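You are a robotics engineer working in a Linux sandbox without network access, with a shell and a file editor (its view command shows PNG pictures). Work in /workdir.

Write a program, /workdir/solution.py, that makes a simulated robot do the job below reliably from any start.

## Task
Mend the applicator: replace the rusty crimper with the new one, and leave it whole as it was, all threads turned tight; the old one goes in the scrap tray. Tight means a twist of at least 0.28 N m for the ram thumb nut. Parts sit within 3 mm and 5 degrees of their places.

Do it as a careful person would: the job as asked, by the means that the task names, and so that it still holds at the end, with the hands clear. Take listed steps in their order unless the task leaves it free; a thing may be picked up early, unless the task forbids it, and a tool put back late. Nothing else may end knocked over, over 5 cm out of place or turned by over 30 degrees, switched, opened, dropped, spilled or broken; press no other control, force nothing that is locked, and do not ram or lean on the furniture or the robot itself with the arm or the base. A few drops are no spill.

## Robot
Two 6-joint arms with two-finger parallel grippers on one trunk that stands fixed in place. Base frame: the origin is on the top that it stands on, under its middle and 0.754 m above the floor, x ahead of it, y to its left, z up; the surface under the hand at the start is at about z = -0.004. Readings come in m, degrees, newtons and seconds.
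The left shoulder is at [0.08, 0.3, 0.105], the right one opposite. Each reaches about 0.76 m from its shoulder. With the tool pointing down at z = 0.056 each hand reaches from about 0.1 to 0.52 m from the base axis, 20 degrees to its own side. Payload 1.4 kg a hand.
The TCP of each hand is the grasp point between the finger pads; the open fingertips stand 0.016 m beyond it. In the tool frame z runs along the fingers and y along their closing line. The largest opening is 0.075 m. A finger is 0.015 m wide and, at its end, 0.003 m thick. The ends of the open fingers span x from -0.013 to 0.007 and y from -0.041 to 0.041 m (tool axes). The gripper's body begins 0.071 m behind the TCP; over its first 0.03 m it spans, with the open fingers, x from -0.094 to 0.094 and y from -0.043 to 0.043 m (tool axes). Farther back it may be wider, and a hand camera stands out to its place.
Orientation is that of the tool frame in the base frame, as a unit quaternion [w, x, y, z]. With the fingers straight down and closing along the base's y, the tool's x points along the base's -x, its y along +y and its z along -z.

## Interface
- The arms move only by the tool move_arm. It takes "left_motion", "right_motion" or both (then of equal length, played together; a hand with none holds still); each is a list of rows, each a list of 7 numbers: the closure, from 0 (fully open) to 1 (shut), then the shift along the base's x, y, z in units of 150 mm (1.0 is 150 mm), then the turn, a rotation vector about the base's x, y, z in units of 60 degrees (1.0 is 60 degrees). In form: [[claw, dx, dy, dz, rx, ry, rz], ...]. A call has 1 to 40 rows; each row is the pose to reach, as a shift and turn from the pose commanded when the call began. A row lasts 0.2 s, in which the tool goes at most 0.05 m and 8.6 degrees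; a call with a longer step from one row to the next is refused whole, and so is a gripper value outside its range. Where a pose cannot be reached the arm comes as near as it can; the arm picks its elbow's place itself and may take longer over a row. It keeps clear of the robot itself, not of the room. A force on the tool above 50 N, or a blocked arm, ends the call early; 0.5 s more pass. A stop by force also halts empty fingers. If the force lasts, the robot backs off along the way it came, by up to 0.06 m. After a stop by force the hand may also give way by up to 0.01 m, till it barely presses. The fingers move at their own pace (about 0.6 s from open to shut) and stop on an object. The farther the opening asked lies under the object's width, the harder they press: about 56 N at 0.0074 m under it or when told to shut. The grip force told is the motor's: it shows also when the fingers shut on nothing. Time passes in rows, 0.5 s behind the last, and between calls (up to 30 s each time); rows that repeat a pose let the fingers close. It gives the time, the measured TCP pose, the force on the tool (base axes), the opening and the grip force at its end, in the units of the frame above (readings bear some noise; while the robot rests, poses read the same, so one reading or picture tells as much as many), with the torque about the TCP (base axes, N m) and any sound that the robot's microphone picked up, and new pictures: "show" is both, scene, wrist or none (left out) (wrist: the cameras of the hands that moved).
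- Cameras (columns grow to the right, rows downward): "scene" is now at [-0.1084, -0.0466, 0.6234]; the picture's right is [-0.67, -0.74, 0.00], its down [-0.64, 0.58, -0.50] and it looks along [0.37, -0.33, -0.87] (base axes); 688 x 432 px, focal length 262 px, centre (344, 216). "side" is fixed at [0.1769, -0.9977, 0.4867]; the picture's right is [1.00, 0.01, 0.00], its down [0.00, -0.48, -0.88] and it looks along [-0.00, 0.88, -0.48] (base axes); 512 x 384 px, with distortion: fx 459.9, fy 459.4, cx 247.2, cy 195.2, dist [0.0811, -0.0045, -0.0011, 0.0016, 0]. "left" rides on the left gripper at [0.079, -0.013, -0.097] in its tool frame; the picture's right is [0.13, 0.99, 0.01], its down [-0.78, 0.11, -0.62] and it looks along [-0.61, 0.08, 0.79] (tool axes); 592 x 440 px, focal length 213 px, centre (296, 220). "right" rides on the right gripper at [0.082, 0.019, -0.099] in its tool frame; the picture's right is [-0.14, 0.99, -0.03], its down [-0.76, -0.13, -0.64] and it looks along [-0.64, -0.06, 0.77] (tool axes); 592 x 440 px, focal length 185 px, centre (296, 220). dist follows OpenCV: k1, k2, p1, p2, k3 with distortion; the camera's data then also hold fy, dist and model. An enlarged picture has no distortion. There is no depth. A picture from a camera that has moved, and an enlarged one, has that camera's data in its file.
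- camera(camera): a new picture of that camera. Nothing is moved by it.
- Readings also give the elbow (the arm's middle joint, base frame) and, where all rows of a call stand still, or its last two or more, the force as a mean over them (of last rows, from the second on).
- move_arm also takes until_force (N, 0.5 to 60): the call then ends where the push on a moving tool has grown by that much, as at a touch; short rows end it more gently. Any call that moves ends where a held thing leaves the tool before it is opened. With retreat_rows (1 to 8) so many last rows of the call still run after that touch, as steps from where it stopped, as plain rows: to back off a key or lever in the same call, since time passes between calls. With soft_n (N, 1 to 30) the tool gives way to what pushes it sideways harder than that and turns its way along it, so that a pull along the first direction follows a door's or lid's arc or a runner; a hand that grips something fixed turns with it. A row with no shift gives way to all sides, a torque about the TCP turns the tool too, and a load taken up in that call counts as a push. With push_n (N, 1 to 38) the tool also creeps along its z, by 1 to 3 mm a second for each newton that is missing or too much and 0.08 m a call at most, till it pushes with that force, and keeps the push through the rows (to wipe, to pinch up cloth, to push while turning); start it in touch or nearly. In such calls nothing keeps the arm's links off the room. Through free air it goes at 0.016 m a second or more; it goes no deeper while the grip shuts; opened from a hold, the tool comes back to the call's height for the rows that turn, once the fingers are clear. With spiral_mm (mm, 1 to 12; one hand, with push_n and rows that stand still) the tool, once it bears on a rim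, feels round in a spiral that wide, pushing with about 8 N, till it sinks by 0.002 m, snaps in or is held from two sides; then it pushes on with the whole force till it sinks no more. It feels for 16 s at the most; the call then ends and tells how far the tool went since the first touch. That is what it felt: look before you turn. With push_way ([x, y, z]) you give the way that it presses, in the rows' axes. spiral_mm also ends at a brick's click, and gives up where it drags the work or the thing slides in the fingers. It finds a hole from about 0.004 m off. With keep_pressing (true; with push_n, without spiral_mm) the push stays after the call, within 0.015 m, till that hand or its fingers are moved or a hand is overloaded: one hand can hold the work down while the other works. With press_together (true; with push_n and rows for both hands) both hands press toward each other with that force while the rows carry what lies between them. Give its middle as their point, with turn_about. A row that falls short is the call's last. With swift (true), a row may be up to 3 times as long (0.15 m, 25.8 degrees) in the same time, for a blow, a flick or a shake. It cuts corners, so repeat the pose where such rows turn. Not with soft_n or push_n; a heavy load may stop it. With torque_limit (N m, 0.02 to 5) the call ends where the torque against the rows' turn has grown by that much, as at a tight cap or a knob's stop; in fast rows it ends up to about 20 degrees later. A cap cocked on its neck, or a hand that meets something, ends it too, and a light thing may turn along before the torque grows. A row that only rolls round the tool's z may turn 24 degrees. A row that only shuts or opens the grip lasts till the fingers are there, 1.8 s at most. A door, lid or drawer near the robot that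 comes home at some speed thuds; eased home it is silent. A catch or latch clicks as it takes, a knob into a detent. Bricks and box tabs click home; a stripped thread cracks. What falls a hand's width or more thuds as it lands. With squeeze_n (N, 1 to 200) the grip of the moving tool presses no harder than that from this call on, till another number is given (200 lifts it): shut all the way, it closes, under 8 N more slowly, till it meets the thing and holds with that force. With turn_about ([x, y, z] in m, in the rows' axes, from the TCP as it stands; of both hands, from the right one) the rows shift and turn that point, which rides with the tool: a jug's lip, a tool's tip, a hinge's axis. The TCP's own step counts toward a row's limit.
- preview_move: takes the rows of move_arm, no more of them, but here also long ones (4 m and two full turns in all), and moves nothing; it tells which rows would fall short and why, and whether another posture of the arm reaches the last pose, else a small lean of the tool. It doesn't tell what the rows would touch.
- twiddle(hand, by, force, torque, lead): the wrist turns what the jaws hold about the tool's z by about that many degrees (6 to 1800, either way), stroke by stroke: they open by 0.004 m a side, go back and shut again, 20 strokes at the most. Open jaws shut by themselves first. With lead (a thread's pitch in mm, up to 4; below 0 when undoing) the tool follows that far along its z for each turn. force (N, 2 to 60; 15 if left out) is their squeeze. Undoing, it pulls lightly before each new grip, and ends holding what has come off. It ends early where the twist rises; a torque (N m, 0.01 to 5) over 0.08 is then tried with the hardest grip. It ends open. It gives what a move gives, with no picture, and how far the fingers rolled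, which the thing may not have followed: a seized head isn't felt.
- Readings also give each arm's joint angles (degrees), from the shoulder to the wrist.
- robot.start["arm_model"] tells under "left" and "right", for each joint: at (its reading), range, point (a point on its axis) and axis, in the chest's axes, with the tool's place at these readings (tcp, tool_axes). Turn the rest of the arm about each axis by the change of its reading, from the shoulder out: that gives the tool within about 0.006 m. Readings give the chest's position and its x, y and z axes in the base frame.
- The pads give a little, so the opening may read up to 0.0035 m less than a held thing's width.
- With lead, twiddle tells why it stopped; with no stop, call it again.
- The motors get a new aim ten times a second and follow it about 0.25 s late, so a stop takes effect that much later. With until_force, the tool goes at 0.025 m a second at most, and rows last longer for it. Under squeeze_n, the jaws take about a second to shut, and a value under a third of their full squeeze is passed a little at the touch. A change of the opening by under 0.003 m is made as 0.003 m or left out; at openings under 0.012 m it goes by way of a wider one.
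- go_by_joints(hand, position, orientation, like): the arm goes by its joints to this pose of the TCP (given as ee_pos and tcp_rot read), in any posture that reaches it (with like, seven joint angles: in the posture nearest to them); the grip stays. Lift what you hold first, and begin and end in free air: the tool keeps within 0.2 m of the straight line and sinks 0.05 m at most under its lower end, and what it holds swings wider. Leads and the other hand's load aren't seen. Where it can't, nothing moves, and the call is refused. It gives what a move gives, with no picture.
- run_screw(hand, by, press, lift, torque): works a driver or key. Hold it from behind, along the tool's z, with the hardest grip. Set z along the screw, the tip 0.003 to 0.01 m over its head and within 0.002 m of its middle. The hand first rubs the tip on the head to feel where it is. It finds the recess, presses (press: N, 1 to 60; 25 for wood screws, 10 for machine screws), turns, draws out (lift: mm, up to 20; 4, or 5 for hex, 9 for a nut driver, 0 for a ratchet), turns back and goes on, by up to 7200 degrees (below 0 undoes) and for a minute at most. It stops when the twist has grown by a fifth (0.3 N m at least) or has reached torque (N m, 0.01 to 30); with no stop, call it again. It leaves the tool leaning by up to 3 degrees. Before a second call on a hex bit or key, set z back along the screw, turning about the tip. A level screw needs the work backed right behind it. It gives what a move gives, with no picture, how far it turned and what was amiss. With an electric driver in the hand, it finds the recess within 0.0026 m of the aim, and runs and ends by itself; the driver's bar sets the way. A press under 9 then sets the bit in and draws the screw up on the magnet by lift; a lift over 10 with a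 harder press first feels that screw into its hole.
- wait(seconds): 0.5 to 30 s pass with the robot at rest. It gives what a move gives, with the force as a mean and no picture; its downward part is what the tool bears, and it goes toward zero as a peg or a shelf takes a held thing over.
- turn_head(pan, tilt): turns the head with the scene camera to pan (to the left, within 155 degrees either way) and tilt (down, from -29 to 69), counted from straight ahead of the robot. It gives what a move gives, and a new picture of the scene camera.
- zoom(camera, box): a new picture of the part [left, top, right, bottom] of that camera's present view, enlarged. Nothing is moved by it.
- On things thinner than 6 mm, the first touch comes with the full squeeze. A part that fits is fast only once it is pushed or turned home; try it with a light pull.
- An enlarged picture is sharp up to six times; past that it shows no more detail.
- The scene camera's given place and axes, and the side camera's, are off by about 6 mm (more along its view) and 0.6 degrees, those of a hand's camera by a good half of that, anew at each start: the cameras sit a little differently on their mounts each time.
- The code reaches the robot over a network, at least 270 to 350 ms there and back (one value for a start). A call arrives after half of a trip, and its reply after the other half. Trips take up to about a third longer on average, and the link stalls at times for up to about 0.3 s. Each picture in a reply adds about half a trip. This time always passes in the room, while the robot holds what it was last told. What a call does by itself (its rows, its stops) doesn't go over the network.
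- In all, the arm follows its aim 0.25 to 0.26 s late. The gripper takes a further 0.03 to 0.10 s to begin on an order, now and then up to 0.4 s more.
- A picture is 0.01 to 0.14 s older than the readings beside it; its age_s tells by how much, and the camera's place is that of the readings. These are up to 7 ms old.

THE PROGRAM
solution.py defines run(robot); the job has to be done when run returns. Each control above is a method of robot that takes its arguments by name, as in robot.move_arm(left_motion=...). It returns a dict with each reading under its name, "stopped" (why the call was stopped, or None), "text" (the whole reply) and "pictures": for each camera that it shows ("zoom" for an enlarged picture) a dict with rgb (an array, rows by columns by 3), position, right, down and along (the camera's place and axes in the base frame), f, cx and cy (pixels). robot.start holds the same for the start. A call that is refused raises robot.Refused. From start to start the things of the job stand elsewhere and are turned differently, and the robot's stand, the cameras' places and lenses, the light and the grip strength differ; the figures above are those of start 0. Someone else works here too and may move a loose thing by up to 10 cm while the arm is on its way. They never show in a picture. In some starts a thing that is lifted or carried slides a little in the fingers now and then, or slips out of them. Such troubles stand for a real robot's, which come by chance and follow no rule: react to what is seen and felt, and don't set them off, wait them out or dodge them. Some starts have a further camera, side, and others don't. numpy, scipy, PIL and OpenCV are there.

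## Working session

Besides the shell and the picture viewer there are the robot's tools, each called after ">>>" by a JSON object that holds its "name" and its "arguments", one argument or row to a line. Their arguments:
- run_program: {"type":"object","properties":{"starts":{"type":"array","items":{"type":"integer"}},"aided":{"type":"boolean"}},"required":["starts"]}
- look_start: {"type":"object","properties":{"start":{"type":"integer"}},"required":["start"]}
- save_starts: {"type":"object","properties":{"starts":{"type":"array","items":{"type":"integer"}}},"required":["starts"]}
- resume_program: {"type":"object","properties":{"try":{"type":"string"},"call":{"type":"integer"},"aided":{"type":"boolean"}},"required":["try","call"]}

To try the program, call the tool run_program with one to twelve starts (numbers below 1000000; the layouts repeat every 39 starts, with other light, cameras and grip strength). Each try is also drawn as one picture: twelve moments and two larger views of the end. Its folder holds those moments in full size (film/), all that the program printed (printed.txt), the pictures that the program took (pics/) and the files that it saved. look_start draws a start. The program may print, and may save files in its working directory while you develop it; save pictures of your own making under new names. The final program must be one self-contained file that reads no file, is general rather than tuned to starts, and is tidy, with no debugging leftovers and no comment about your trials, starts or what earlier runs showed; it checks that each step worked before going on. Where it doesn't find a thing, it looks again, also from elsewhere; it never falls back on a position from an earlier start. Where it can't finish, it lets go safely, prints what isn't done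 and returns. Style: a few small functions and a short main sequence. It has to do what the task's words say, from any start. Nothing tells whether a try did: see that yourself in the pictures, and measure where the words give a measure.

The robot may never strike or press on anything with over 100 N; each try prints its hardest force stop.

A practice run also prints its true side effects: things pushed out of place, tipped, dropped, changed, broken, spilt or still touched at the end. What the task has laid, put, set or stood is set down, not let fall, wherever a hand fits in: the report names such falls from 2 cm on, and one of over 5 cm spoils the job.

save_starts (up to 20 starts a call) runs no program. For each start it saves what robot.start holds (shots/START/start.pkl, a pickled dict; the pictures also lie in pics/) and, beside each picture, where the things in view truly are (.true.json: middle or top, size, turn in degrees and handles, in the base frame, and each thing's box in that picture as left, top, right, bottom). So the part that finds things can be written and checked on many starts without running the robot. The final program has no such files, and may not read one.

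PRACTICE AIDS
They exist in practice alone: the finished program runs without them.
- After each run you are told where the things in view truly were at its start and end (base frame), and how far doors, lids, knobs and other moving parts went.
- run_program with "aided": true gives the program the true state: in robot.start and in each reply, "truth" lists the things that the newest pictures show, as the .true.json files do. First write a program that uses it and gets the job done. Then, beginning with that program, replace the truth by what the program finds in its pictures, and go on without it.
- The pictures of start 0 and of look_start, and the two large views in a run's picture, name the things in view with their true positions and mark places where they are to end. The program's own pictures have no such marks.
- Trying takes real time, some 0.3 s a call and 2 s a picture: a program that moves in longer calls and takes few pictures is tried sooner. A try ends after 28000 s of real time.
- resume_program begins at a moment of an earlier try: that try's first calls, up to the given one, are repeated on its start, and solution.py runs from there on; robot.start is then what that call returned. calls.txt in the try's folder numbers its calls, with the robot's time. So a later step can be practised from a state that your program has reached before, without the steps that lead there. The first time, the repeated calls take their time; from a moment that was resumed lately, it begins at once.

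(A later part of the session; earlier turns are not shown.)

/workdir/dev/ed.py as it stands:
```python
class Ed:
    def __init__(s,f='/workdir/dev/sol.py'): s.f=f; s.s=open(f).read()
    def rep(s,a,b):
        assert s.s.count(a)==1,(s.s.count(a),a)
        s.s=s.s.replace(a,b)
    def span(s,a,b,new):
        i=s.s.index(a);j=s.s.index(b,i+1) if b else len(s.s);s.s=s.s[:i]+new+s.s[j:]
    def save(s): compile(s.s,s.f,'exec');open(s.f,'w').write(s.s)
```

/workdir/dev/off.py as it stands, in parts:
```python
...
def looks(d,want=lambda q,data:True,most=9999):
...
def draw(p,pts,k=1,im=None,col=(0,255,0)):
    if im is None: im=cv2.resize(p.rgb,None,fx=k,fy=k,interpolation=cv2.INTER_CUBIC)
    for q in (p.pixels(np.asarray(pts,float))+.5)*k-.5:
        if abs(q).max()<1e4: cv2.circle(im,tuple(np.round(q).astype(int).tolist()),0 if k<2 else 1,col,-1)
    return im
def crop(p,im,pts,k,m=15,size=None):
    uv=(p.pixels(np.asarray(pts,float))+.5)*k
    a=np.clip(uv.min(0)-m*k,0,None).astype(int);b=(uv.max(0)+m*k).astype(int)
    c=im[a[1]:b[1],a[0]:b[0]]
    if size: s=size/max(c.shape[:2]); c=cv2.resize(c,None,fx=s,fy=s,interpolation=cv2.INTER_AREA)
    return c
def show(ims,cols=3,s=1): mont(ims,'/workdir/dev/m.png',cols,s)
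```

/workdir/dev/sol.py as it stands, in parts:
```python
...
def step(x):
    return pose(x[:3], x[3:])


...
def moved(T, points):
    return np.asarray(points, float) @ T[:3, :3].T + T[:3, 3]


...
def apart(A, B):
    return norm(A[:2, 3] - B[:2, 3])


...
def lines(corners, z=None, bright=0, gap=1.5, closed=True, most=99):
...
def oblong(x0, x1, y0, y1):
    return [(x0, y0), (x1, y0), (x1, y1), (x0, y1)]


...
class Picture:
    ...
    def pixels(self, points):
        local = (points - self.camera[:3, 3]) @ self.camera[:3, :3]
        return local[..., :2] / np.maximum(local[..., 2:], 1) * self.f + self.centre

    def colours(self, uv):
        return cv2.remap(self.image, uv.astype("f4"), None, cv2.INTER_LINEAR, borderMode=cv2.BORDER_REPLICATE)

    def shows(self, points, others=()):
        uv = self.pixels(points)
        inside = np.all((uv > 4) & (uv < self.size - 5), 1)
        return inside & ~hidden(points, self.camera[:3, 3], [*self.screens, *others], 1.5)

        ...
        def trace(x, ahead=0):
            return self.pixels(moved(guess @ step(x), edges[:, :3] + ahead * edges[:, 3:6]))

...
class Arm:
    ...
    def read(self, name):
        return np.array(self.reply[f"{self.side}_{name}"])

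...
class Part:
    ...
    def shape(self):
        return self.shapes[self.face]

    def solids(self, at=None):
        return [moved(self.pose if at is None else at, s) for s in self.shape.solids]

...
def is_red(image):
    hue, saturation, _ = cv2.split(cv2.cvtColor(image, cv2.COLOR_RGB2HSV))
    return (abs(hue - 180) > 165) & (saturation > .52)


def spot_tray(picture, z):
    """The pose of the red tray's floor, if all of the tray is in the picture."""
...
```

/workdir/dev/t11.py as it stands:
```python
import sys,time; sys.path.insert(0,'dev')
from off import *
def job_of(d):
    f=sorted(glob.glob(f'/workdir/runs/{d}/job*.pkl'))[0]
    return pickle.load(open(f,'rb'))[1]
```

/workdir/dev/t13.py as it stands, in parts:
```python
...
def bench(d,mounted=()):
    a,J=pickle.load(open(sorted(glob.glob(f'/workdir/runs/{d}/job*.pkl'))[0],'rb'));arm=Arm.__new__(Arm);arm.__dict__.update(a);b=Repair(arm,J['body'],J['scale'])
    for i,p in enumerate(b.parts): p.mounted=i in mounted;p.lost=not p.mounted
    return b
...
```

>>> {"name": "run_program", "arguments": {
  "starts": [251,272,234,236,237,238,239,240,241,242,244,245],
  "aided": true
}}

```text
start 251: the program ran to its end; ended at 1352 s after 618 calls; force stops 0; side effects: none; picture: runs/033_start251/film.png
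truly, at the start (base frame, m): crimper middle [0.153, 0.237, 0.015], turned -113.0 degrees; blue spacer middle [0.25, 0.332, 0.041], turned -92.0 degrees; outer punch middle [0.25, 0.317, 0.05], turned -92.0 degrees; clamp plate middle [0.25, 0.332, 0.058], turned -92.0 degrees; ram thumb nut middle [0.251, 0.358, 0.072], turned -147.0 degrees; ram thumb nut middle [0.249, 0.306, 0.071], turned 1.0 degrees; rusty crimper middle [0.249, 0.314, 0.033], turned -92.0 degrees; scrap tray top [0.34, 0.529, 0.001], turned -75.0 degrees; leaflet middle [0.526, 0.327, 0.122], turned -86.0 degrees; anvils bin middle [0.612, -0.311, 0.062], turned -91.0 degrees; scrap tray middle [0.34, 0.529, 0.01], turned -75.0 degrees; crimper rest middle [0.164, 0.232, 0.004], turned -80.0 degrees; dowels bin middle [0.618, -0.149, 0.062], turned -92.0 degrees; spacers bin middle [0.624, 0.013, 0.062], turned -93.0 degrees; guides bin middle [0.646, 0.624, 0.062], turned -93.0 degrees
truly, at the end (base frame, m): crimper middle [0.249, 0.314, 0.033], turned -92.0 degrees; blue spacer middle [0.25, 0.332, 0.041], turned -92.0 degrees; outer punch middle [0.25, 0.318, 0.05], turned -92.0 degrees; clamp plate middle [0.251, 0.332, 0.058], turned -92.0 degrees; ram thumb nut middle [0.251, 0.358, 0.07], turned -48.0 degrees; ram thumb nut middle [0.249, 0.306, 0.07], turned -176.0 degrees; rusty crimper middle [0.331, 0.53, 0.005], turned 106.0 degrees; scrap tray top [0.34, 0.529, 0.001], turned -75.0 degrees; scrap tray middle [0.34, 0.529, 0.01], turned -75.0 degrees; anvils bin middle [0.612, -0.311, 0.062], turned -91.0 degrees; dowels bin middle [0.618, -0.149, 0.062], turned -92.0 degrees; crimper rest middle [0.167, 0.229, 0.004], turned -82.0 degrees; leaflet middle [0.526, 0.327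, 0.122], turned -86.0 degrees; spacers bin middle [0.624, 0.013, 0.062], turned -93.0 degrees
Trying again: the scrap tray is not where it was.
Trying again: the scrap tray is not where it was.
The applicator is mended.
real 1156

start 272: the program ran to its end; ended at 1233 s after 584 calls; force stops 0; side effects: none; picture: runs/033_start272/film.png
truly, at the start (base frame, m): crimper middle [0.13, 0.173, 0.014], turned -89.0 degrees; blue spacer middle [0.247, 0.341, 0.038], turned -92.0 degrees; outer punch middle [0.246, 0.327, 0.046], turned -92.0 degrees; clamp plate middle [0.247, 0.341, 0.054], turned -92.0 degrees; ram thumb nut middle [0.247, 0.366, 0.066], turned -119.0 degrees; ram thumb nut middle [0.246, 0.316, 0.067], turned 113.0 degrees; rusty crimper middle [0.246, 0.324, 0.03], turned -92.0 degrees; scrap tray top [0.292, 0.621, 0.0], turned -106.0 degrees; leaflet middle [0.516, 0.332, 0.129], turned -93.0 degrees; anvils bin middle [0.609, -0.302, 0.054], turned -91.0 degrees; dowels bin middle [0.615, -0.14, 0.054], turned -92.0 degrees; crimper rest middle [0.118, 0.178, 0.003], turned -90.0 degrees; scrap tray middle [0.292, 0.621, 0.011], turned -106.0 degrees; spacers bin middle [0.62, 0.022, 0.054], turned -93.0 degrees; guides bin middle [0.642, 0.633, 0.054], turned -93.0 degrees
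truly, at the end (base frame, m): crimper middle [0.247, 0.325, 0.03], turned -92.0 degrees; blue spacer middle [0.247, 0.341, 0.038], turned -92.0 degrees; outer punch middle [0.246, 0.327, 0.046], turned -92.0 degrees; clamp plate middle [0.247, 0.342, 0.054], turned -92.0 degrees; ram thumb nut middle [0.247, 0.366, 0.065], turned -176.0 degrees; ram thumb nut middle [0.246, 0.316, 0.065], turned -155.0 degrees; rusty crimper middle [0.293, 0.616, 0.004], turned 74.0 degrees; scrap tray top [0.292, 0.621, 0.0], turned -106.0 degrees; anvils bin middle [0.609, -0.302, 0.054], turned -91.0 degrees; scrap tray middle [0.292, 0.621, 0.011], turned -106.0 degrees; dowels bin middle [0.615, -0.14, 0.054], turned -92.0 degrees; crimper rest middle [0.118, 0.178, 0.003], turned -89.0 degrees; leaflet middle [0.516, 0.332, 0.129], turned -93.0 degrees; spacers bin middle [0.62, 0.022, 0.054], turned -93.0 degrees
The applicator is mended.
real 1091

start 234: the program ran to its end; ended at 1450 s after 599 calls; force stops 0; side effects: none; picture: runs/033_start234/film.png
truly, at the start (base frame, m): crimper middle [0.174, -0.456, 0.014], turned -58.0 degrees; blue spacer middle [0.253, -0.33, 0.039], turned -84.0 degrees; outer punch middle [0.255, -0.344, 0.047], turned -84.0 degrees; clamp plate middle [0.253, -0.33, 0.055], turned -84.0 degrees; ram thumb nut middle [0.25, -0.304, 0.067], turned -84.0 degrees; ram thumb nut middle [0.256, -0.355, 0.067], turned 54.0 degrees; rusty crimper middle [0.255, -0.347, 0.03], turned -84.0 degrees; scrap tray top [0.215, -0.062, 0.0], turned -116.0 degrees; leaflet middle [0.52, -0.3, 0.129], turned -84.0 degrees; shims bin middle [0.568, 0.339, 0.056], turned -84.0 degrees; pawls bin middle [0.585, 0.178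, 0.056], turned -84.0 degrees; crimper rest middle [0.167, -0.452, 0.003], turned -87.0 degrees; scrap tray middle [0.215, -0.062, 0.009], turned -116.0 degrees; guides bin middle [0.603, 0.017, 0.056], turned -84.0 degrees; washers bin middle [0.534, 0.647, 0.056], turned -83.0 degrees; spacers bin middle [0.669, -0.592, 0.056], turned -84.0 degrees
truly, at the end (base frame, m): crimper middle [0.255, -0.346, 0.03], turned -84.0 degrees; blue spacer middle [0.253, -0.329, 0.039], turned -84.0 degrees; outer punch middle [0.255, -0.343, 0.047], turned -84.0 degrees; clamp plate middle [0.253, -0.329, 0.055], turned -84.0 degrees; ram thumb nut middle [0.25, -0.304, 0.067], turned -30.0 degrees; ram thumb nut middle [0.256, -0.355, 0.067], turned -103.0 degrees; rusty crimper middle [0.216, -0.066, 0.004], turned 63.0 degrees; scrap tray top [0.215, -0.062, 0.0], turned -116.0 degrees; scrap tray middle [0.215, -0.062, 0.009], turned -116.0 degrees; shims bin middle [0.568, 0.339, 0.056], turned -84.0 degrees; pawls bin middle [0.585, 0.178, 0.056], turned -84.0 degrees; leaflet middle [0.52, -0.3, 0.129], turned -84.0 degrees; crimper rest middle [0.166, -0.453, 0.003], turned -86.0 degrees; guides bin middle [0.603, 0.017, 0.056], turned -84.0 degrees; washers bin middle [0.534, 0.647, 0.056], turned -83.0 degrees
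The applicator is mended.
real 1233

start 236: the program ran to its end; ended at 1401 s after 586 calls; force stops 0; side effects: none; picture: runs/033_start236/film.png
truly, at the start (base frame, m): crimper middle [0.302, 0.143, 0.01], turned 82.0 degrees; blue spacer middle [0.242, 0.331, 0.036], turned -92.0 degrees; outer punch middle [0.242, 0.317, 0.044], turned -92.0 degrees; clamp plate middle [0.242, 0.331, 0.052], turned -92.0 degrees; ram thumb nut middle [0.243, 0.356, 0.064], turned 61.0 degrees; ram thumb nut middle [0.242, 0.305, 0.065], turned 104.0 degrees; rusty crimper middle [0.242, 0.314, 0.028], turned -92.0 degrees; scrap tray top [0.119, 0.499, -0.003], turned -51.0 degrees; leaflet middle [0.521, 0.331, 0.121], turned -92.0 degrees; crimper rest middle [0.315, 0.13, -0.001], turned -108.0 degrees; anvils bin middle [0.607, -0.311, 0.051], turned -91.0 degrees; dowels bin middle [0.612, -0.149, 0.051], turned -91.0 degrees; scrap tray middle [0.119, 0.499, 0.007], turned -51.0 degrees; spacers bin middle [0.617, 0.013, 0.051], turned -92.0 degrees; guides bin middle [0.637, 0.624, 0.051], turned -92.0 degrees
truly, at the end (base frame, m): crimper middle [0.241, 0.314, 0.028], turned -92.0 degrees; blue spacer middle [0.242, 0.33, 0.036], turned -92.0 degrees; outer punch middle [0.242, 0.317, 0.044], turned -92.0 degrees; clamp plate middle [0.242, 0.331, 0.052], turned -92.0 degrees; ram thumb nut middle [0.243, 0.356, 0.064], turned 160.0 degrees; ram thumb nut middle [0.242, 0.305, 0.064], turned -8.0 degrees; rusty crimper middle [0.12, 0.495, 0.001], turned 129.0 degrees; scrap tray top [0.119, 0.499, -0.003], turned -51.0 degrees; scrap tray middle [0.119, 0.499, 0.007], turned -51.0 degrees; anvils bin middle [0.607, -0.311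, 0.051], turned -91.0 degrees; dowels bin middle [0.612, -0.149, 0.051], turned -91.0 degrees; leaflet middle [0.521, 0.331, 0.121], turned -92.0 degrees; crimper rest middle [0.315, 0.13, -0.001], turned -108.0 degrees; spacers bin middle [0.617, 0.013, 0.051], turned -92.0 degrees
The applicator is mended.
real 1156

start 237: the program ran to its end; ended at 1404 s after 593 calls; force stops 0; side effects: none; picture: runs/033_start237/film.png
truly, at the start (base frame, m): crimper middle [0.344, -0.505, 0.017], turned -63.0 degrees; blue spacer middle [0.292, -0.285, 0.042], turned -86.0 degrees; outer punch middle [0.293, -0.299, 0.05], turned -86.0 degrees; clamp plate middle [0.292, -0.285, 0.058], turned -86.0 degrees; ram thumb nut middle [0.29, -0.259, 0.072], turned -145.0 degrees; ram thumb nut middle [0.293, -0.31, 0.07], turned -86.0 degrees; rusty crimper middle [0.293, -0.302, 0.034], turned -86.0 degrees; scrap tray top [0.183, -0.058, 0.003], turned -61.0 degrees; leaflet middle [0.537, -0.275, 0.128], turned -88.0 degrees; crimper rest middle [0.342, -0.501, 0.006], turned -63.0 degrees; shims bin middle [0.636, 0.369, 0.064], turned -86.0 degrees; pawls bin middle [0.646, 0.207, 0.064], turned -87.0 degrees; scrap tray middle [0.183, -0.058, 0.012], turned -61.0 degrees; guides bin middle [0.657, 0.045, 0.064], turned -87.0 degrees; spacers bin middle [0.695, -0.565, 0.064], turned -87.0 degrees
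truly, at the end (base frame, m): crimper middle [0.293, -0.302, 0.034], turned -86.0 degrees; blue spacer middle [0.292, -0.284, 0.042], turned -86.0 degrees; outer punch middle [0.292, -0.298, 0.05], turned -86.0 degrees; clamp plate middle [0.292, -0.285, 0.058], turned -86.0 degrees; ram thumb nut middle [0.29, -0.259, 0.07], turned -18.0 degrees; ram thumb nut middle [0.293, -0.31, 0.07], turned 173.0 degrees; rusty crimper middle [0.18, -0.061, 0.007], turned 120.0 degrees; scrap tray top [0.183, -0.058, 0.003], turned -61.0 degrees; scrap tray middle [0.183, -0.058, 0.012], turned -61.0 degrees; shims bin middle [0.636, 0.369, 0.064], turned -86.0 degrees; pawls bin middle [0.646, 0.207, 0.064], turned -87.0 degrees; leaflet middle [0.537, -0.275, 0.128], turned -88.0 degrees; guides bin middle [0.657, 0.045, 0.064], turned -87.0 degrees; crimper rest middle [0.342, -0.501, 0.006], turned -63.0 degrees
The applicator is mended.
real 1172

start 238: the program ran to its end; ended at 1335 s after 539 calls; force stops 0; side effects: none; picture: runs/033_start238/film.png
truly, at the start (base frame, m): crimper middle [0.211, 0.119, 0.013], turned 73.0 degrees; blue spacer middle [0.264, 0.347, 0.042], turned -91.0 degrees; outer punch middle [0.264, 0.332, 0.051], turned -91.0 degrees; clamp plate middle [0.264, 0.347, 0.059], turned -91.0 degrees; ram thumb nut middle [0.265, 0.373, 0.071], turned -91.0 degrees; ram thumb nut middle [0.264, 0.32, 0.072], turned 29.0 degrees; rusty crimper middle [0.264, 0.328, 0.034], turned -91.0 degrees; scrap tray top [0.185, 0.623, 0.001], turned -84.0 degrees; leaflet middle [0.533, 0.344, 0.139], turned -91.0 degrees; anvils bin middle [0.641, -0.287, 0.057], turned -90.0 degrees; crimper rest middle [0.201, 0.135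, 0.003], turned -89.0 degrees; dowels bin middle [0.644, -0.125, 0.057], turned -90.0 degrees; spacers bin middle [0.646, 0.037, 0.057], turned -91.0 degrees; scrap tray middle [0.185, 0.623, 0.01], turned -84.0 degrees; guides bin middle [0.653, 0.649, 0.057], turned -91.0 degrees
truly, at the end (base frame, m): crimper middle [0.265, 0.329, 0.034], turned -90.0 degrees; blue spacer middle [0.264, 0.346, 0.042], turned -91.0 degrees; outer punch middle [0.264, 0.332, 0.051], turned -91.0 degrees; clamp plate middle [0.265, 0.347, 0.059], turned -91.0 degrees; ram thumb nut middle [0.265, 0.373, 0.071], turned -15.0 degrees; ram thumb nut middle [0.264, 0.32, 0.072], turned -115.0 degrees; rusty crimper middle [0.184, 0.619, 0.005], turned 96.0 degrees; scrap tray top [0.185, 0.623, 0.001], turned -84.0 degrees; scrap tray middle [0.185, 0.623, 0.01], turned -84.0 degrees; anvils bin middle [0.641, -0.287, 0.057], turned -90.0 degrees; dowels bin middle [0.644, -0.125, 0.057], turned -90.0 degrees; crimper rest middle [0.201, 0.135, 0.003], turned -89.0 degrees; leaflet middle [0.533, 0.344, 0.139], turned -91.0 degrees; spacers bin middle [0.646, 0.037, 0.057], turned -91.0 degrees
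The applicator is mended.
real 1086

start 239: the program ran to its end; ended at 1275 s after 544 calls; force stops 0; side effects: none; picture: runs/033_start239/film.png
truly, at the start (base frame, m): crimper middle [0.149, 0.058, 0.015], turned -111.0 degrees; blue spacer middle [0.286, 0.156, 0.038], turned -96.0 degrees; outer punch middle [0.284, 0.143, 0.045], turned -96.0 degrees; clamp plate middle [0.286, 0.156, 0.053], turned -96.0 degrees; ram thumb nut middle [0.288, 0.179, 0.063], turned -96.0 degrees; ram thumb nut middle [0.283, 0.132, 0.063], turned -96.0 degrees; rusty crimper middle [0.284, 0.14, 0.03], turned -96.0 degrees; scrap tray top [0.335, 0.423, 0.003], turned -60.0 degrees; scrap tray middle [0.335, 0.423, 0.012], turned -60.0 degrees; leaflet middle [0.566, 0.124, 0.132], turned -97.0 degrees; dowels bin middle [0.621, -0.351, 0.064], turned -95.0 degrees; spacers bin middle [0.637, -0.189, 0.064], turned -96.0 degrees; anvils bin middle [0.604, -0.512, 0.064], turned -95.0 degrees; guides bin middle [0.7, 0.419, 0.064], turned -96.0 degrees; crimper rest middle [0.15, 0.061, 0.005], turned -111.0 degrees; pawls bin middle [0.717, 0.581, 0.064], turned -96.0 degrees
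truly, at the end (base frame, m): crimper middle [0.284, 0.14, 0.03], turned -96.0 degrees; blue spacer middle [0.285, 0.156, 0.038], turned -96.0 degrees; outer punch middle [0.285, 0.143, 0.045], turned -96.0 degrees; clamp plate middle [0.286, 0.156, 0.053], turned -96.0 degrees; ram thumb nut middle [0.288, 0.179, 0.063], turned -30.0 degrees; ram thumb nut middle [0.283, 0.132, 0.063], turned -37.0 degrees; rusty crimper middle [0.332, 0.418, 0.006], turned 120.0 degrees; scrap tray top [0.336, 0.423, 0.003], turned -60.0 degrees; scrap tray middle [0.336, 0.423, 0.012], turned -60.0 degrees; dowels bin middle [0.621, -0.351, 0.064], turned -95.0 degrees; spacers bin middle [0.637, -0.189, 0.064], turned -96.0 degrees; anvils bin middle [0.604, -0.512, 0.064], turned -95.0 degrees; crimper rest middle [0.15, 0.061, 0.005], turned -111.0 degrees; leaflet middle [0.566, 0.124, 0.132], turned -97.0 degrees
The applicator is mended.
real 1087

start 240: the program ran to its end; ended at 1454 s after 669 calls; force stops 0; side effects: none; picture: runs/033_start240/film.png
truly, at the start (base frame, m): crimper middle [0.28, -0.534, 0.017], turned -97.0 degrees; blue spacer middle [0.271, -0.322, 0.043], turned -88.0 degrees; outer punch middle [0.272, -0.336, 0.051], turned -88.0 degrees; clamp plate middle [0.271, -0.322, 0.059], turned -88.0 degrees; ram thumb nut middle [0.27, -0.296, 0.073], turned -69.0 degrees; ram thumb nut middle [0.273, -0.348, 0.072], turned 106.0 degrees; rusty crimper middle [0.272, -0.34, 0.034], turned -88.0 degrees; scrap tray top [0.216, -0.086, 0.003], turned -134.0 degrees; leaflet middle [0.54, -0.31, 0.139], turned -88.0 degrees; shims bin middle [0.629, 0.325, 0.061], turned -88.0 degrees; crimper rest middle [0.281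, -0.53, 0.006], turned -97.0 degrees; pawls bin middle [0.636, 0.163, 0.061], turned -88.0 degrees; scrap tray middle [0.216, -0.086, 0.014], turned -134.0 degrees; guides bin middle [0.643, 0.001, 0.061], turned -88.0 degrees; washers bin middle [0.615, 0.634, 0.061], turned -87.0 degrees; spacers bin middle [0.669, -0.611, 0.061], turned -88.0 degrees
truly, at the end (base frame, m): crimper middle [0.272, -0.339, 0.034], turned -88.0 degrees; blue spacer middle [0.271, -0.321, 0.043], turned -88.0 degrees; outer punch middle [0.273, -0.337, 0.051], turned -88.0 degrees; clamp plate middle [0.272, -0.321, 0.059], turned -88.0 degrees; ram thumb nut middle [0.27, -0.296, 0.071], turned 164.0 degrees; ram thumb nut middle [0.273, -0.348, 0.071], turned -158.0 degrees; rusty crimper middle [0.215, -0.088, 0.008], turned 46.0 degrees; scrap tray top [0.216, -0.086, 0.003], turned -134.0 degrees; scrap tray middle [0.216, -0.086, 0.014], turned -134.0 degrees; shims bin middle [0.629, 0.325, 0.061], turned -88.0 degrees; pawls bin middle [0.636, 0.163, 0.061], turned -88.0 degrees; leaflet middle [0.54, -0.31, 0.139], turned -88.0 degrees; crimper rest middle [0.281, -0.53, 0.006], turned -97.0 degrees; guides bin middle [0.643, 0.001, 0.061], turned -88.0 degrees; washers bin middle [0.615, 0.634, 0.061], turned -87.0 degrees
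The applicator is mended.
real 1219

start 241: the program ran to its end; ended at 1582 s after 648 calls; force stops 0; side effects: none; picture: runs/033_start241/film.png
truly, at the start (base frame, m): crimper middle [0.173, -0.549, 0.012], turned 76.0 degrees; blue spacer middle [0.269, -0.334, 0.035], turned -85.0 degrees; outer punch middle [0.27, -0.347, 0.042], turned -85.0 degrees; clamp plate middle [0.269, -0.334, 0.05], turned -85.0 degrees; ram thumb nut middle [0.267, -0.311, 0.061], turned -80.0 degrees; ram thumb nut middle [0.271, -0.358, 0.061], turned -60.0 degrees; rusty crimper middle [0.27, -0.35, 0.027], turned -85.0 degrees; scrap tray top [0.18, -0.051, 0.0], turned -100.0 degrees; leaflet middle [0.536, -0.31, 0.132], turned -85.0 degrees; shims bin middle [0.593, 0.328, 0.056], turned -85.0 degrees; pawls bin middle [0.608, 0.167, 0.056], turned -85.0 degrees; scrap tray middle [0.18, -0.051, 0.01], turned -100.0 degrees; crimper rest middle [0.16, -0.545, 0.002], turned -98.0 degrees; guides bin middle [0.623, 0.005, 0.056], turned -85.0 degrees; washers bin middle [0.563, 0.637, 0.056], turned -84.0 degrees; spacers bin middle [0.681, -0.604, 0.056], turned -85.0 degrees
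truly, at the end (base frame, m): crimper middle [0.27, -0.35, 0.027], turned -85.0 degrees; blue spacer middle [0.269, -0.335, 0.035], turned -85.0 degrees; outer punch middle [0.27, -0.348, 0.042], turned -85.0 degrees; clamp plate middle [0.268, -0.335, 0.049], turned -85.0 degrees; ram thumb nut middle [0.267, -0.311, 0.06], turned -9.0 degrees; ram thumb nut middle [0.271, -0.357, 0.06], turned 15.0 degrees; rusty crimper middle [0.181, -0.054, 0.004], turned 79.0 degrees; scrap tray top [0.18, -0.051, 0.0], turned -100.0 degrees; scrap tray middle [0.18, -0.051, 0.01], turned -100.0 degrees; shims bin middle [0.593, 0.328, 0.056], turned -85.0 degrees; pawls bin middle [0.608, 0.167, 0.056], turned -85.0 degrees; leaflet middle [0.536, -0.31, 0.132], turned -85.0 degrees; guides bin middle [0.623, 0.005, 0.056], turned -85.0 degrees; washers bin middle [0.563, 0.637, 0.056], turned -84.0 degrees; crimper rest middle [0.161, -0.545, 0.002], turned -97.0 degrees
The applicator is mended.
real 1344

start 242: the program ran to its end; ended at 1404 s after 584 calls; force stops 0; side effects: none; picture: runs/033_start242/film.png
truly, at the start (base frame, m): crimper middle [0.227, 0.108, 0.009], turned -103.0 degrees; blue spacer middle [0.306, 0.231, 0.035], turned -97.0 degrees; outer punch middle [0.304, 0.217, 0.043], turned -97.0 degrees; clamp plate middle [0.306, 0.231, 0.051], turned -97.0 degrees; ram thumb nut middle [0.309, 0.256, 0.065], turned -171.0 degrees; ram thumb nut middle [0.303, 0.206, 0.063], turned -97.0 degrees; rusty crimper middle [0.304, 0.214, 0.027], turned -97.0 degrees; scrap tray top [0.268, 0.519, -0.004], turned -96.0 degrees; leaflet middle [0.558, 0.201, 0.124], turned -94.0 degrees; dowels bin middle [0.632, -0.279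, 0.057], turned -96.0 degrees; crimper rest middle [0.213, 0.136, -0.002], turned -85.0 degrees; anvils bin middle [0.613, -0.44, 0.057], turned -96.0 degrees; scrap tray middle [0.268, 0.519, 0.007], turned -96.0 degrees; spacers bin middle [0.651, -0.119, 0.057], turned -98.0 degrees; guides bin middle [0.725, 0.489, 0.057], turned -97.0 degrees
truly, at the end (base frame, m): crimper middle [0.304, 0.214, 0.027], turned -97.0 degrees; blue spacer middle [0.306, 0.232, 0.035], turned -97.0 degrees; outer punch middle [0.304, 0.217, 0.043], turned -96.0 degrees; clamp plate middle [0.306, 0.231, 0.051], turned -97.0 degrees; ram thumb nut middle [0.309, 0.256, 0.063], turned -74.0 degrees; ram thumb nut middle [0.303, 0.206, 0.063], turned -48.0 degrees; rusty crimper middle [0.268, 0.515, 0.0], turned 83.0 degrees; scrap tray top [0.268, 0.519, -0.004], turned -96.0 degrees; scrap tray middle [0.268, 0.519, 0.007], turned -96.0 degrees; dowels bin middle [0.632, -0.279, 0.057], turned -96.0 degrees; anvils bin middle [0.613, -0.44, 0.057], turned -96.0 degrees; crimper rest middle [0.213, 0.136, -0.002], turned -85.0 degrees; spacers bin middle [0.651, -0.119, 0.057], turned -98.0 degrees; leaflet middle [0.558, 0.201, 0.124], turned -94.0 degrees
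The applicator is mended.
real 1200

start 244: the program ran to its end; ended at 1300 s after 589 calls; force stops 0; side effects: none; picture: runs/033_start244/film.png
truly, at the start (base frame, m): crimper middle [0.363, 0.136, 0.016], turned -54.0 degrees; blue spacer middle [0.267, 0.295, 0.04], turned -91.0 degrees; outer punch middle [0.267, 0.281, 0.048], turned -91.0 degrees; clamp plate middle [0.267, 0.295, 0.056], turned -91.0 degrees; ram thumb nut middle [0.268, 0.32, 0.068], turned 147.0 degrees; ram thumb nut middle [0.267, 0.27, 0.068], turned 141.0 degrees; rusty crimper middle [0.267, 0.278, 0.032], turned -91.0 degrees; scrap tray top [0.21, 0.503, 0.002], turned -75.0 degrees; leaflet middle [0.536, 0.29, 0.137], turned -91.0 degrees; crimper rest middle [0.361, 0.139, 0.005], turned -54.0 degrees; anvils bin middle [0.641, -0.342, 0.056], turned -90.0 degrees; dowels bin middle [0.644, -0.18, 0.056], turned -91.0 degrees; scrap tray middle [0.21, 0.503, 0.011], turned -75.0 degrees; spacers bin middle [0.647, -0.018, 0.056], turned -92.0 degrees; guides bin middle [0.657, 0.594, 0.056], turned -92.0 degrees
truly, at the end (base frame, m): crimper middle [0.266, 0.279, 0.032], turned -91.0 degrees; blue spacer middle [0.267, 0.295, 0.04], turned -91.0 degrees; outer punch middle [0.267, 0.281, 0.048], turned -91.0 degrees; clamp plate middle [0.267, 0.295, 0.056], turned -91.0 degrees; ram thumb nut middle [0.268, 0.32, 0.067], turned -174.0 degrees; ram thumb nut middle [0.267, 0.27, 0.067], turned -37.0 degrees; rusty crimper middle [0.211, 0.501, 0.006], turned 105.0 degrees; scrap tray top [0.21, 0.503, 0.002], turned -75.0 degrees; scrap tray middle [0.21, 0.503, 0.011], turned -75.0 degrees; anvils bin middle [0.641, -0.342,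 0.056], turned -90.0 degrees; dowels bin middle [0.644, -0.18, 0.056], turned -91.0 degrees; leaflet middle [0.536, 0.29, 0.137], turned -91.0 degrees; crimper rest middle [0.361, 0.139, 0.005], turned -54.0 degrees; spacers bin middle [0.647, -0.018, 0.056], turned -92.0 degrees
The applicator is mended.
real 1115

start 245: the program ran to its end; ended at 694 s after 290 calls; force stops 0; side effects: none; picture: runs/033_start245/film.png
truly, at the start (base frame, m): crimper middle [0.326, 0.158, 0.014], turned 84.0 degrees; blue spacer middle [0.209, 0.364, 0.037], turned -86.0 degrees; outer punch middle [0.21, 0.35, 0.045], turned -86.0 degrees; clamp plate middle [0.209, 0.364, 0.053], turned -86.0 degrees; ram thumb nut middle [0.207, 0.388, 0.064], turned 84.0 degrees; ram thumb nut middle [0.211, 0.34, 0.065], turned 34.0 degrees; rusty crimper middle [0.21, 0.347, 0.03], turned -86.0 degrees; scrap tray top [0.234, 0.634, 0.001], turned -74.0 degrees; scrap tray middle [0.234, 0.634, 0.01], turned -74.0 degrees; anvils bin middle [0.637, -0.238, 0.057], turned -85.0 degrees; dowels bin middle [0.626, -0.077, 0.057], turned -85.0 degrees; leaflet middle [0.477, 0.382, 0.129], turned -86.0 degrees; crimper rest middle [0.313, 0.158, 0.004], turned -75.0 degrees
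truly, at the end (base frame, m): crimper middle [0.326, 0.158, 0.014], turned 84.0 degrees; blue spacer middle [0.321, 0.499, 0.001], turned -86.0 degrees; outer punch middle [0.241, 0.2, 0.001], turned -86.0 degrees; clamp plate middle [0.327, 0.295, 0.001], turned -86.0 degrees; ram thumb nut middle [0.293, 0.434, 0.004], turned -161.0 degrees; ram thumb nut middle [0.298, 0.365, 0.004], turned -57.0 degrees; rusty crimper middle [0.168, 0.152, 0.001], turned -85.0 degrees; scrap tray top [0.234, 0.634, 0.001], turned -74.0 degrees; scrap tray middle [0.234, 0.634, 0.01], turned -74.0 degrees; anvils bin middle [0.637, -0.238, 0.057], turned -85.0 degrees; dowels bin middle [0.626, -0.077, 0.057], turned -85.0 degrees; leaflet middle [0.477, 0.382, 0.129], turned -86.0 degrees; crimper rest middle [0.313, 0.158, 0.004], turned -75.0 degrees
Trying again: the scrap tray is not where it was.
Trying again: the scrap tray is not where it was.
Trying again: the scrap tray is not where it was.
Trying again: the scrap tray is not where it was.
Trying again: the scrap tray is not where it was.
Trying again: the scrap tray is not where it was.
The repair is not finished: the scrap tray is not where it was.
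real 572
```

```bash
cd /workdir; grep -h 'tray_below\|find_tray  \[' runs/033_start245/trace.txt runs/033_start251/trace.txt | cut -c1-100; cd dev; cat > t28.py <<'E'
from t13 import *
import re
ims=[]
for d in sorted(glob.glob('/workdir/runs/03[23]_*')):
    T=open(d+'/trace.txt').read().split('\n');d=d.split('/')[-1];b=None;tray=None;k=0
    for l in T:
        if 'find_tray  [' in l: tray=np.array(l.split('[')[1].split(']')[0].split(),float)
        if 'tray_below' in l and k<1:
            k+=1;n=int(l.split()[0]);b=b or bench(d);p=looks(d,lambda q,c:q['n']==n,1)[0];t=b.body@step(tray)
            spots=moved(t,lines(oblong(-60,60,-32,32),0,gap=4)[:,:3]);spots=spots[p.shows(spots)]
            c=p.colours(p.pixels(spots)[None]);h,s,v=cv2.cvtColor(c,cv2.COLOR_RGB2HSV)[0].T
            print(d[9:],len(spots),'%.2f'%is_red(c).mean(),np.percentile((h+180)%360-180,[10,50,90]),(100*np.percentile(s,[10,50,90])).round())
            if is_red(c).mean()<.9: ims.append(crop(p,draw(p,spots,2),spots,2,60,330))
show(ims,4)
E
python t28.py
```

```text
  37 find_tray  [-266.1   38.2    4.    -0.    -0.  -168. ]
 222   find_tray  [-263.9   41.9    4.    -0.    -0.  -168.2]
 235   tray_below  False
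 239   find_tray  [-263.5   43.6    4.    -0.    -0.  -168.6]
 242   tray_below  False
 246   find_tray  [-263.5   43.5    4.    -0.    -0.  -168.9]
 249   tray_below  False
 253   find_tray  [-263.8   43.3    4.    -0.    -0.  -169. ]
 256   tray_below  False
 260   find_tray  [-263.8   43.9    4.    -0.    -0.  -169. ]
 263   tray_below  False
 267   find_tray  [-263.9   43.6    4.    -0.    -0.  -169. ]
 270   tray_below  False
 274   find_tray  [-263.5   43.4    4.    -0.    -0.  -168.8]
 277   tray_below  False
  37 find_tray  [-199.2   78.2    4.    -0.    -0.  -162.9]
 215   find_tray  [-199.2   78.7    4.    -0.    -0.  -163.1]
 225   tray_below  False
 229   find_tray  [-198.9   78.8    4.    -0.    -0.  -162.5]
 232   tray_below  False
 236   find_tray  [-198.6   78.4    4.    -0.    -0.  -162.5]
 239   tray_below  True
 249   find_tray  [-198.9   78.4    4.    -0.    -0.  -162.9]
196 66 1.00 [5.09 5.89 6.4 ] [67. 71. 72.]
204 68 1.00 [1.95 2.4  2.71] [63. 66. 67.]
222 68 1.00 [1.77 2.08 2.59] [65. 70. 73.]
224 65 1.00 [-6.12 -5.63 -5.17] [68. 72. 73.]
229 67 1.00 [3.01 3.46 3.77] [64. 67. 72.]
232 66 0.88 [-6.46 -5.27 -4.34] [52. 58. 65.]
234 64 1.00 [0.26 0.66 1.1 ] [60. 62. 63.]
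236 63 1.00 [-0.49 -0.18  0.23] [54. 60. 65.]
237 62 0.97 [-10.2   -9.75  -9.01] [53. 61. 65.]
238 63 0.79 [4.45 5.05 5.45] [51. 62. 69.]
239 66 1.00 [2.95 3.4  3.87] [62. 67. 72.]
240 65 1.00 [-5.57 -5.37 -5.05] [66. 69. 70.]
241 66 1.00 [3.77 4.15 4.51] [75. 78. 81.]
242 64 1.00 [6.73 7.14 7.49] [56. 67. 75.]
244 66 1.00 [9.21 9.62 9.88] [56. 67. 73.]
245 63 0.73 [-1.25  0.92  1.66] [45. 57. 65.]
251 65 0.74 [2.27 2.83 3.41] [48. 58. 64.]
272 66 0.98 [2.62 3.35 3.86] [54. 62. 68.]
```

View /workdir/dev/m.png

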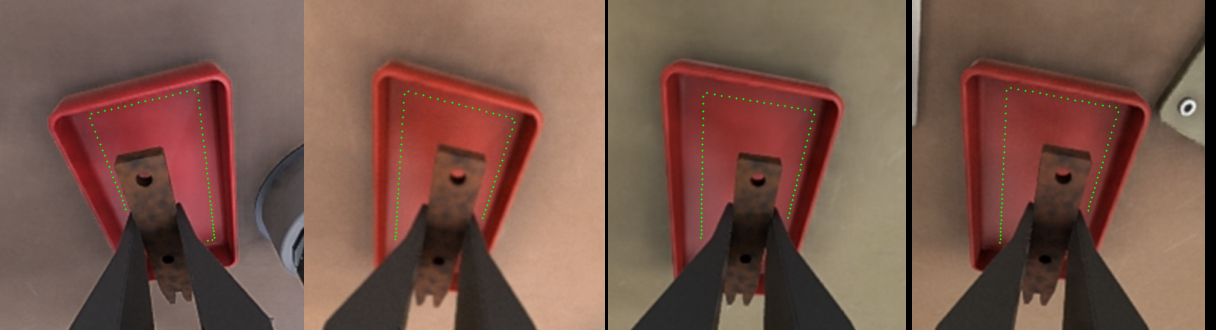

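```bash
cd /workdir/dev; cat > t29.py <<'E'
from t13 import *
rows=[]
red=lambda c:(c[...,0]-c[...,1])/(c[...,0]+c[...,1]+1)
for d in sorted(glob.glob('/workdir/runs/0[1-3]?_*/trace.txt')):
    T=open(d).read().split('\n');d=d.split('/')[-2];b=None;tray=None;k={}
    for l in T:
        if 'find_tray  [' in l: tray=np.array(l.split('[')[1].split(']')[0].split(),float)
        kind='below' if 'tray_below' in l else 'find' if 'find_tray  [' in l else None
        if kind and kind not in k:
          try:
            k[kind]=1;n=int(l.split()[0]);b=b or bench(d);p=looks(d,lambda q,c:q['n']==n,1)[0];t=b.body@step(tray)
            o=[]
            for ob,z in(((-60,60,-32,32),0),((-115,115,-85,85),0)):
                spots=moved(t,lines(oblong(*ob),z,gap=4)[:,:3]);spots=spots[p.shows(spots)];o.append(red(p.colours(p.pixels(spots)[None]))[0])
            rows.append((kind=='below',*np.percentile(o[0],[10,25,50]),*np.percentile(o[1],[50,75]),np.percentile(red(p.image),70)))
          except Exception as e: pass
R=np.array(rows);np.set_printoptions(precision=2,suppress=True)
for k in(0,1):
    r=R[R[:,0]==k][:,1:];print(len(r),'tray10 tray25 tray50 tab50 tab75 pic70');print(np.percentile(r,[0,10,50,90,100],axis=0));print('rel',np.percentile(r[:,1]-r[:,5],[0,10,50]),np.percentile(r[:,3]-r[:,5],[50,90,100]))
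E
python t29.py
```

```text
66 tray10 tray25 tray50 tab50 tab75 pic70
[[ 0.01  0.34  0.35 -0.    0.   -0.  ]
 [ 0.17  0.37  0.39  0.04  0.04  0.03]
 [ 0.41  0.44  0.46  0.09  0.1   0.09]
 [ 0.49  0.51  0.52  0.13  0.13  0.13]
 [ 0.58  0.59  0.61  0.18  0.19  0.18]]
rel [0.23 0.27 0.36] [0.   0.01 0.02]
37 tray10 tray25 tray50 tab50 tab75 pic70
[[ 0.29  0.33  0.37 -0.    0.   -0.  ]
 [ 0.31  0.35  0.39  0.03  0.04  0.03]
 [ 0.43  0.44  0.46  0.08  0.09  0.08]
 [ 0.5   0.52  0.53  0.14  0.15  0.13]
 [ 0.55  0.56  0.58  0.18  0.19  0.18]]
rel [0.21 0.25 0.34] [-0.    0.    0.01]
```

```bash
cd /workdir/dev; cat > e6.py <<'E'
from ed import Ed
e=Ed()
e.span('''def is_red(image):''','''def spot_tray''','''def is_red(image):
    red, green, blue = cv2.split(image)
    return (red > 1.7 * green) & (green - blue < .3 * (red - blue))


''')
e.save()
E
python e6.py; cat > t30.py <<'E'
from t13 import *
A=[];B=[]
for d in sorted(glob.glob('/workdir/runs/0[1-3]?_*/trace.txt')):
    T=open(d).read().split('\n');d=d.split('/')[-2];b=None;tray=None;k=0
    for l in T:
        if 'find_tray  [' in l: tray=np.array(l.split('[')[1].split(']')[0].split(),float)
        if ('tray_below' in l or 'find_tray  [' in l) and k<4:
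          try:
            k+=1;n=int(l.split()[0]);b=b or bench(d);p=looks(d,lambda q,c:q['n']==n,1)[0];t=b.body@step(tray)
          except Exception as e: continue
          if 'below' in l:
            spots=moved(t,lines(oblong(-60,60,-32,32),0,gap=4)[:,:3]);spots=spots[p.shows(spots)];B.append(is_red(p.colours(p.pixels(spots)[None])).mean())
          else:
            s=spot_tray(p,b.body[2,3]);A.append(99 if s is None else apart(s,t))
            if A[-1]>4: print(d,n,A[-1])
print(len(A),np.percentile(A,[50,90,100]),len(B),'%.2f'%min(B))
E
python t30.py
```

```text
144 [0.27 0.59 3.49] 37 1.00
```

```bash
cd /workdir/dev; cat > t31.py <<'E'
import glob,re,sys,collections,numpy as np
S=collections.defaultdict(list)
for f in sorted(glob.glob(f'/workdir/runs/{sys.argv[1]}_*/trace.txt')):
    d=f.split('/')[-2][9:];L=open(f).read().split('\n');infind=False
    for i,l in enumerate(L):
        w=l.split()
        if len(w)<3: continue
        tag=f'{d}@{w[0]}'
        if w[1]=='>': infind=w[2]=='find'
        if w[1]=='spot' and w[4]=='r40' and (not infind or any('True' in x and 'confirm' in x for x in L[i+1:i+3])): S[('conf ' if infind else 'sight ')+w[2]].append((float(w[5]),tag))
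        if w[1]=='confirm' and w[-1]=='True': S['found at'].append((-int(w[0]),tag)) if w[2]=='new' else 0
        if w[1]=='measure_hold': S['hold '+w[2]].append((float(w[4]),tag))
        if w[1]=='see_body': S['body'].append((float(w[2]),tag))
        if w[1]=='close_on': S['gap'].append((float(w[5]),tag))
        if w[1]=='rise_of':
            S['rise '+w[2]].append((99 if w[4]=='None' else float(w[4]),tag));S['risesup '+w[2]].append((max(map(float,w[5:])),tag))
        if w[1]=='settle': S['settle'].append((-round(np.linalg.norm(np.array(l.split('[')[1].split(']')[0].split(),float)[:3]),1),tag))
for k,v in sorted(S.items()):
    v.sort();print(f'{k:14s} n={len(v):3d} med {v[len(v)//2][0]:5.2f} low',*[f'{a}({t})' for a,t in v[:3]],*(['high',v[-1]] if k[:5] in('rise ','gap') else []))
E
python t31.py '03[23]'
```

```text
body           n=209 med  0.99 low 0.93(237@280) 0.93(237@301) 0.94(238@468)
conf blue      n=  2 med  1.00 low 1.0(224@289) 1.0(224@292)
conf clamp     n=  2 med  1.00 low 1.0(234@347) 1.0(234@350)
conf new       n= 36 med  0.99 low 0.89(222@30) 0.91(251@30) 0.92(239@30)
conf outer     n=  4 med  0.92 low 0.81(204@309) 0.91(204@312) 0.92(229@315)
conf thumb     n=  2 med  0.76 low 0.75(237@453) 0.76(237@456)
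found at       n= 18 med -33.00 low -50(224@50) -39(232@39) -33(196@33)
gap            n=215 med -1.00 low -2.1(245@99) -1.9(222@50) -1.9(237@126) high (0.6, '251@300')
hold 0.54      n=  1 med  0.60 low 0.6(242@319)
hold 0.76      n=  1 med -5.20 low -5.2(234@513)
hold 0.83      n=  2 med  0.00 low -4.2(240@352) 0.0(241@297)
hold 0.84      n=  1 med  0.70 low 0.7(236@491)
hold 0.85      n=  4 med  0.60 low -3.7(242@364) -0.0(241@348) 0.6(236@318)
hold 0.86      n=  2 med  0.50 low -0.3(196@281) 0.5(204@268)
hold 0.87      n=  5 med -3.30 low -3.6(196@344) -3.5(232@480) -3.3(237@360)
hold 0.88      n=  8 med  0.20 low -4.6(244@331) -3.9(242@458) -0.7(242@266)
hold 0.89      n=  1 med  0.10 low 0.1(238@370)
hold 0.90      n=  6 med  0.60 low -3.5(244@479) -0.1(241@375) 0.2(239@333)
hold 0.91      n=  4 med  0.30 low -0.3(241@354) 0.2(241@381) 0.3(242@342)
hold 0.92      n= 11 med  0.50 low -3.4(232@350) -0.6(222@295) -0.3(229@293)
hold 0.93      n= 14 med  0.30 low -3.2(241@530) -0.6(272@259) -0.1(229@327)
hold 0.94      n=  9 med  0.50 low -3.1(234@411) -0.1(244@309) 0.2(204@323)
hold 0.95      n=  4 med  0.70 low -3.5(196@418) -0.2(236@296) 0.7(204@479)
hold 0.96      n=  2 med  0.10 low -0.2(224@327) 0.1(234@306)
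hold 0.97      n=  9 med  0.10 low -3.4(224@516) -3.2(239@356) -2.9(224@369)
hold 0.98      n=  7 med -0.40 low -3.8(239@457) -0.5(239@286) -0.4(196@258)
hold 0.99      n=  7 med  0.00 low -0.6(272@281) -0.4(196@323) -0.2(232@326)
hold 1.00      n=  9 med  0.60 low -3.4(241@401) -0.3(222@273) 0.1(224@348)
rise blue      n= 17 med -0.40 low -0.9(242@305) -0.8(224@316) -0.8(229@302) high (-0.0, '251@351')
rise clamp     n= 17 med  0.00 low -0.6(232@337) -0.5(196@333) -0.2(224@357) high (0.5, '241@389')
rise new       n= 17 med -0.40 low -0.9(229@280) -0.8(244@252) -0.7(222@283) high (-0.0, '251@331')
rise outer     n= 17 med -0.80 low -1.4(204@334) -1.1(196@312) -1.1(222@325) high (-0.1, '272@319')
rise thumb     n= 34 med -0.20 low -0.7(196@509) -0.5(196@405) -0.5(204@466) high (0.4, '232@559')
risesup blue   n= 17 med  0.98 low 0.82(241@327) 0.88(222@303) 0.91(242@305)
risesup clamp  n= 17 med  0.94 low 0.8(204@357) 0.84(222@346) 0.85(242@351)
risesup new    n= 17 med  0.93 low 0.81(242@280) 0.9(222@283) 0.9(224@279)
risesup outer  n= 17 med  0.91 low 0.78(241@362) 0.79(224@336) 0.81(196@312)
risesup thumb  n= 34 med  0.90 low 0.78(240@668) 0.79(242@583) 0.81(222@422)
settle         n=358 med -0.60 low -2.8(245@190) -2.5(238@345) -2.4(236@115)
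sight blue     n= 35 med  0.99 low 0.0(224@284) 0.98(196@218) 0.98(224@232)
sight clamp    n= 37 med  0.99 low 0.0(234@342) 0.95(242@193) 0.97(240@187)
sight new      n= 25 med  0.97 low 0.88(241@288) 0.91(222@267) 0.91(238@269)
sight outer    n= 36 med  0.93 low 0.0(204@304) 0.0(229@307) 0.88(234@227)
sight rusty    n= 18 med  0.96 low 0.93(237@251) 0.93(238@259) 0.93(242@249)
sight thumb    n= 70 med  0.99 low 0.0(237@448) 0.85(242@116) 0.89(238@103)
```

```bash
cd /workdir/dev; sed -i "s/S\['hold '+w\[2\]\].append((float(w\[4\]),tag))/S['hold'].append((float(w[2]),tag))/" t31.py; cat > t32.py <<'E'
from t13 import *
import collections
S=collections.defaultdict(list)
for d in sorted(glob.glob('/workdir/runs/03[23]_*/trace.txt')+glob.glob('/workdir/runs/02[67]_*/trace.txt')):
    T=open(d).read().split('\n');d=d.split('/')[-2];b=bench(d);W={}
    for l in T:
        w=l.split()
        if len(w)>7 and w[1]=='spot' and w[4]=='r40' and float(w[5])>.84 and w[7]=='0': W[int(w[0])]=(w[2],np.array(l.split('[')[1].split(']')[0].split(),float))
    for p in looks(d,lambda q,c:q['n'] in W,30):
        name,x=W[p.n];part=next(q for q in b.parts if q.name.startswith(name));corners=moved(b.body@step(x),part.shape.solids[0])
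        spots=lines((corners+corners.mean(0))/2,gap=3)[:,:3];h,s,_=cv2.cvtColor(p.colours(p.pixels(spots)[None]),cv2.COLOR_RGB2HSV)[0].T
        S[name].append((np.mean(s<.35),np.mean(s>.3),np.median(h[s>.3]) if (s>.3).any() else np.nan,np.median(s)))
np.set_printoptions(precision=2)
for k,v in S.items(): print(k,len(v),'grey,coloured,hue,sat',*np.nanpercentile(v,[0,5,50,95,100],axis=0).T)
E
python t32.py 2>&1 | grep -v Warn
```

```text
  return fnb._ureduce(a,
new 112 grey,coloured,hue,sat [0.   0.   0.   0.32 0.69] [0.35 0.69 1.   1.   1.  ] [36.49 37.65 42.85 48.55 50.98] [0.08 0.57 0.72 0.81 0.85]
thumb 143 grey,coloured,hue,sat [0.94 0.97 1.   1.   1.  ] [0.   0.   0.   0.06 0.08] [30.6  31.02 42.74 48.07 48.35] [0.01 0.01 0.06 0.16 0.18]
clamp 64 grey,coloured,hue,sat [1. 1. 1. 1. 1.] [0. 0. 0. 0. 0.] [nan nan nan nan nan] [0.01 0.01 0.07 0.15 0.16]
outer 74 grey,coloured,hue,sat [0.86 0.91 1.   1.   1.  ] [0.   0.   0.   0.13 0.15] [21.45 23.39 27.33 37.7  38.77] [0.03 0.03 0.08 0.12 0.25]
blue 72 grey,coloured,hue,sat [0. 0. 0. 0. 0.] [1. 1. 1. 1. 1.] [211.09 211.72 215.92 221.66 222.66] [0.5  0.56 0.61 0.7  0.71]
rusty 32 grey,coloured,hue,sat [0.   0.   0.06 0.21 0.4 ] [0.83 0.89 1.   1.   1.  ] [11.23 13.31 19.9  26.34 29.  ] [0.38 0.42 0.48 0.58 0.59]
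```

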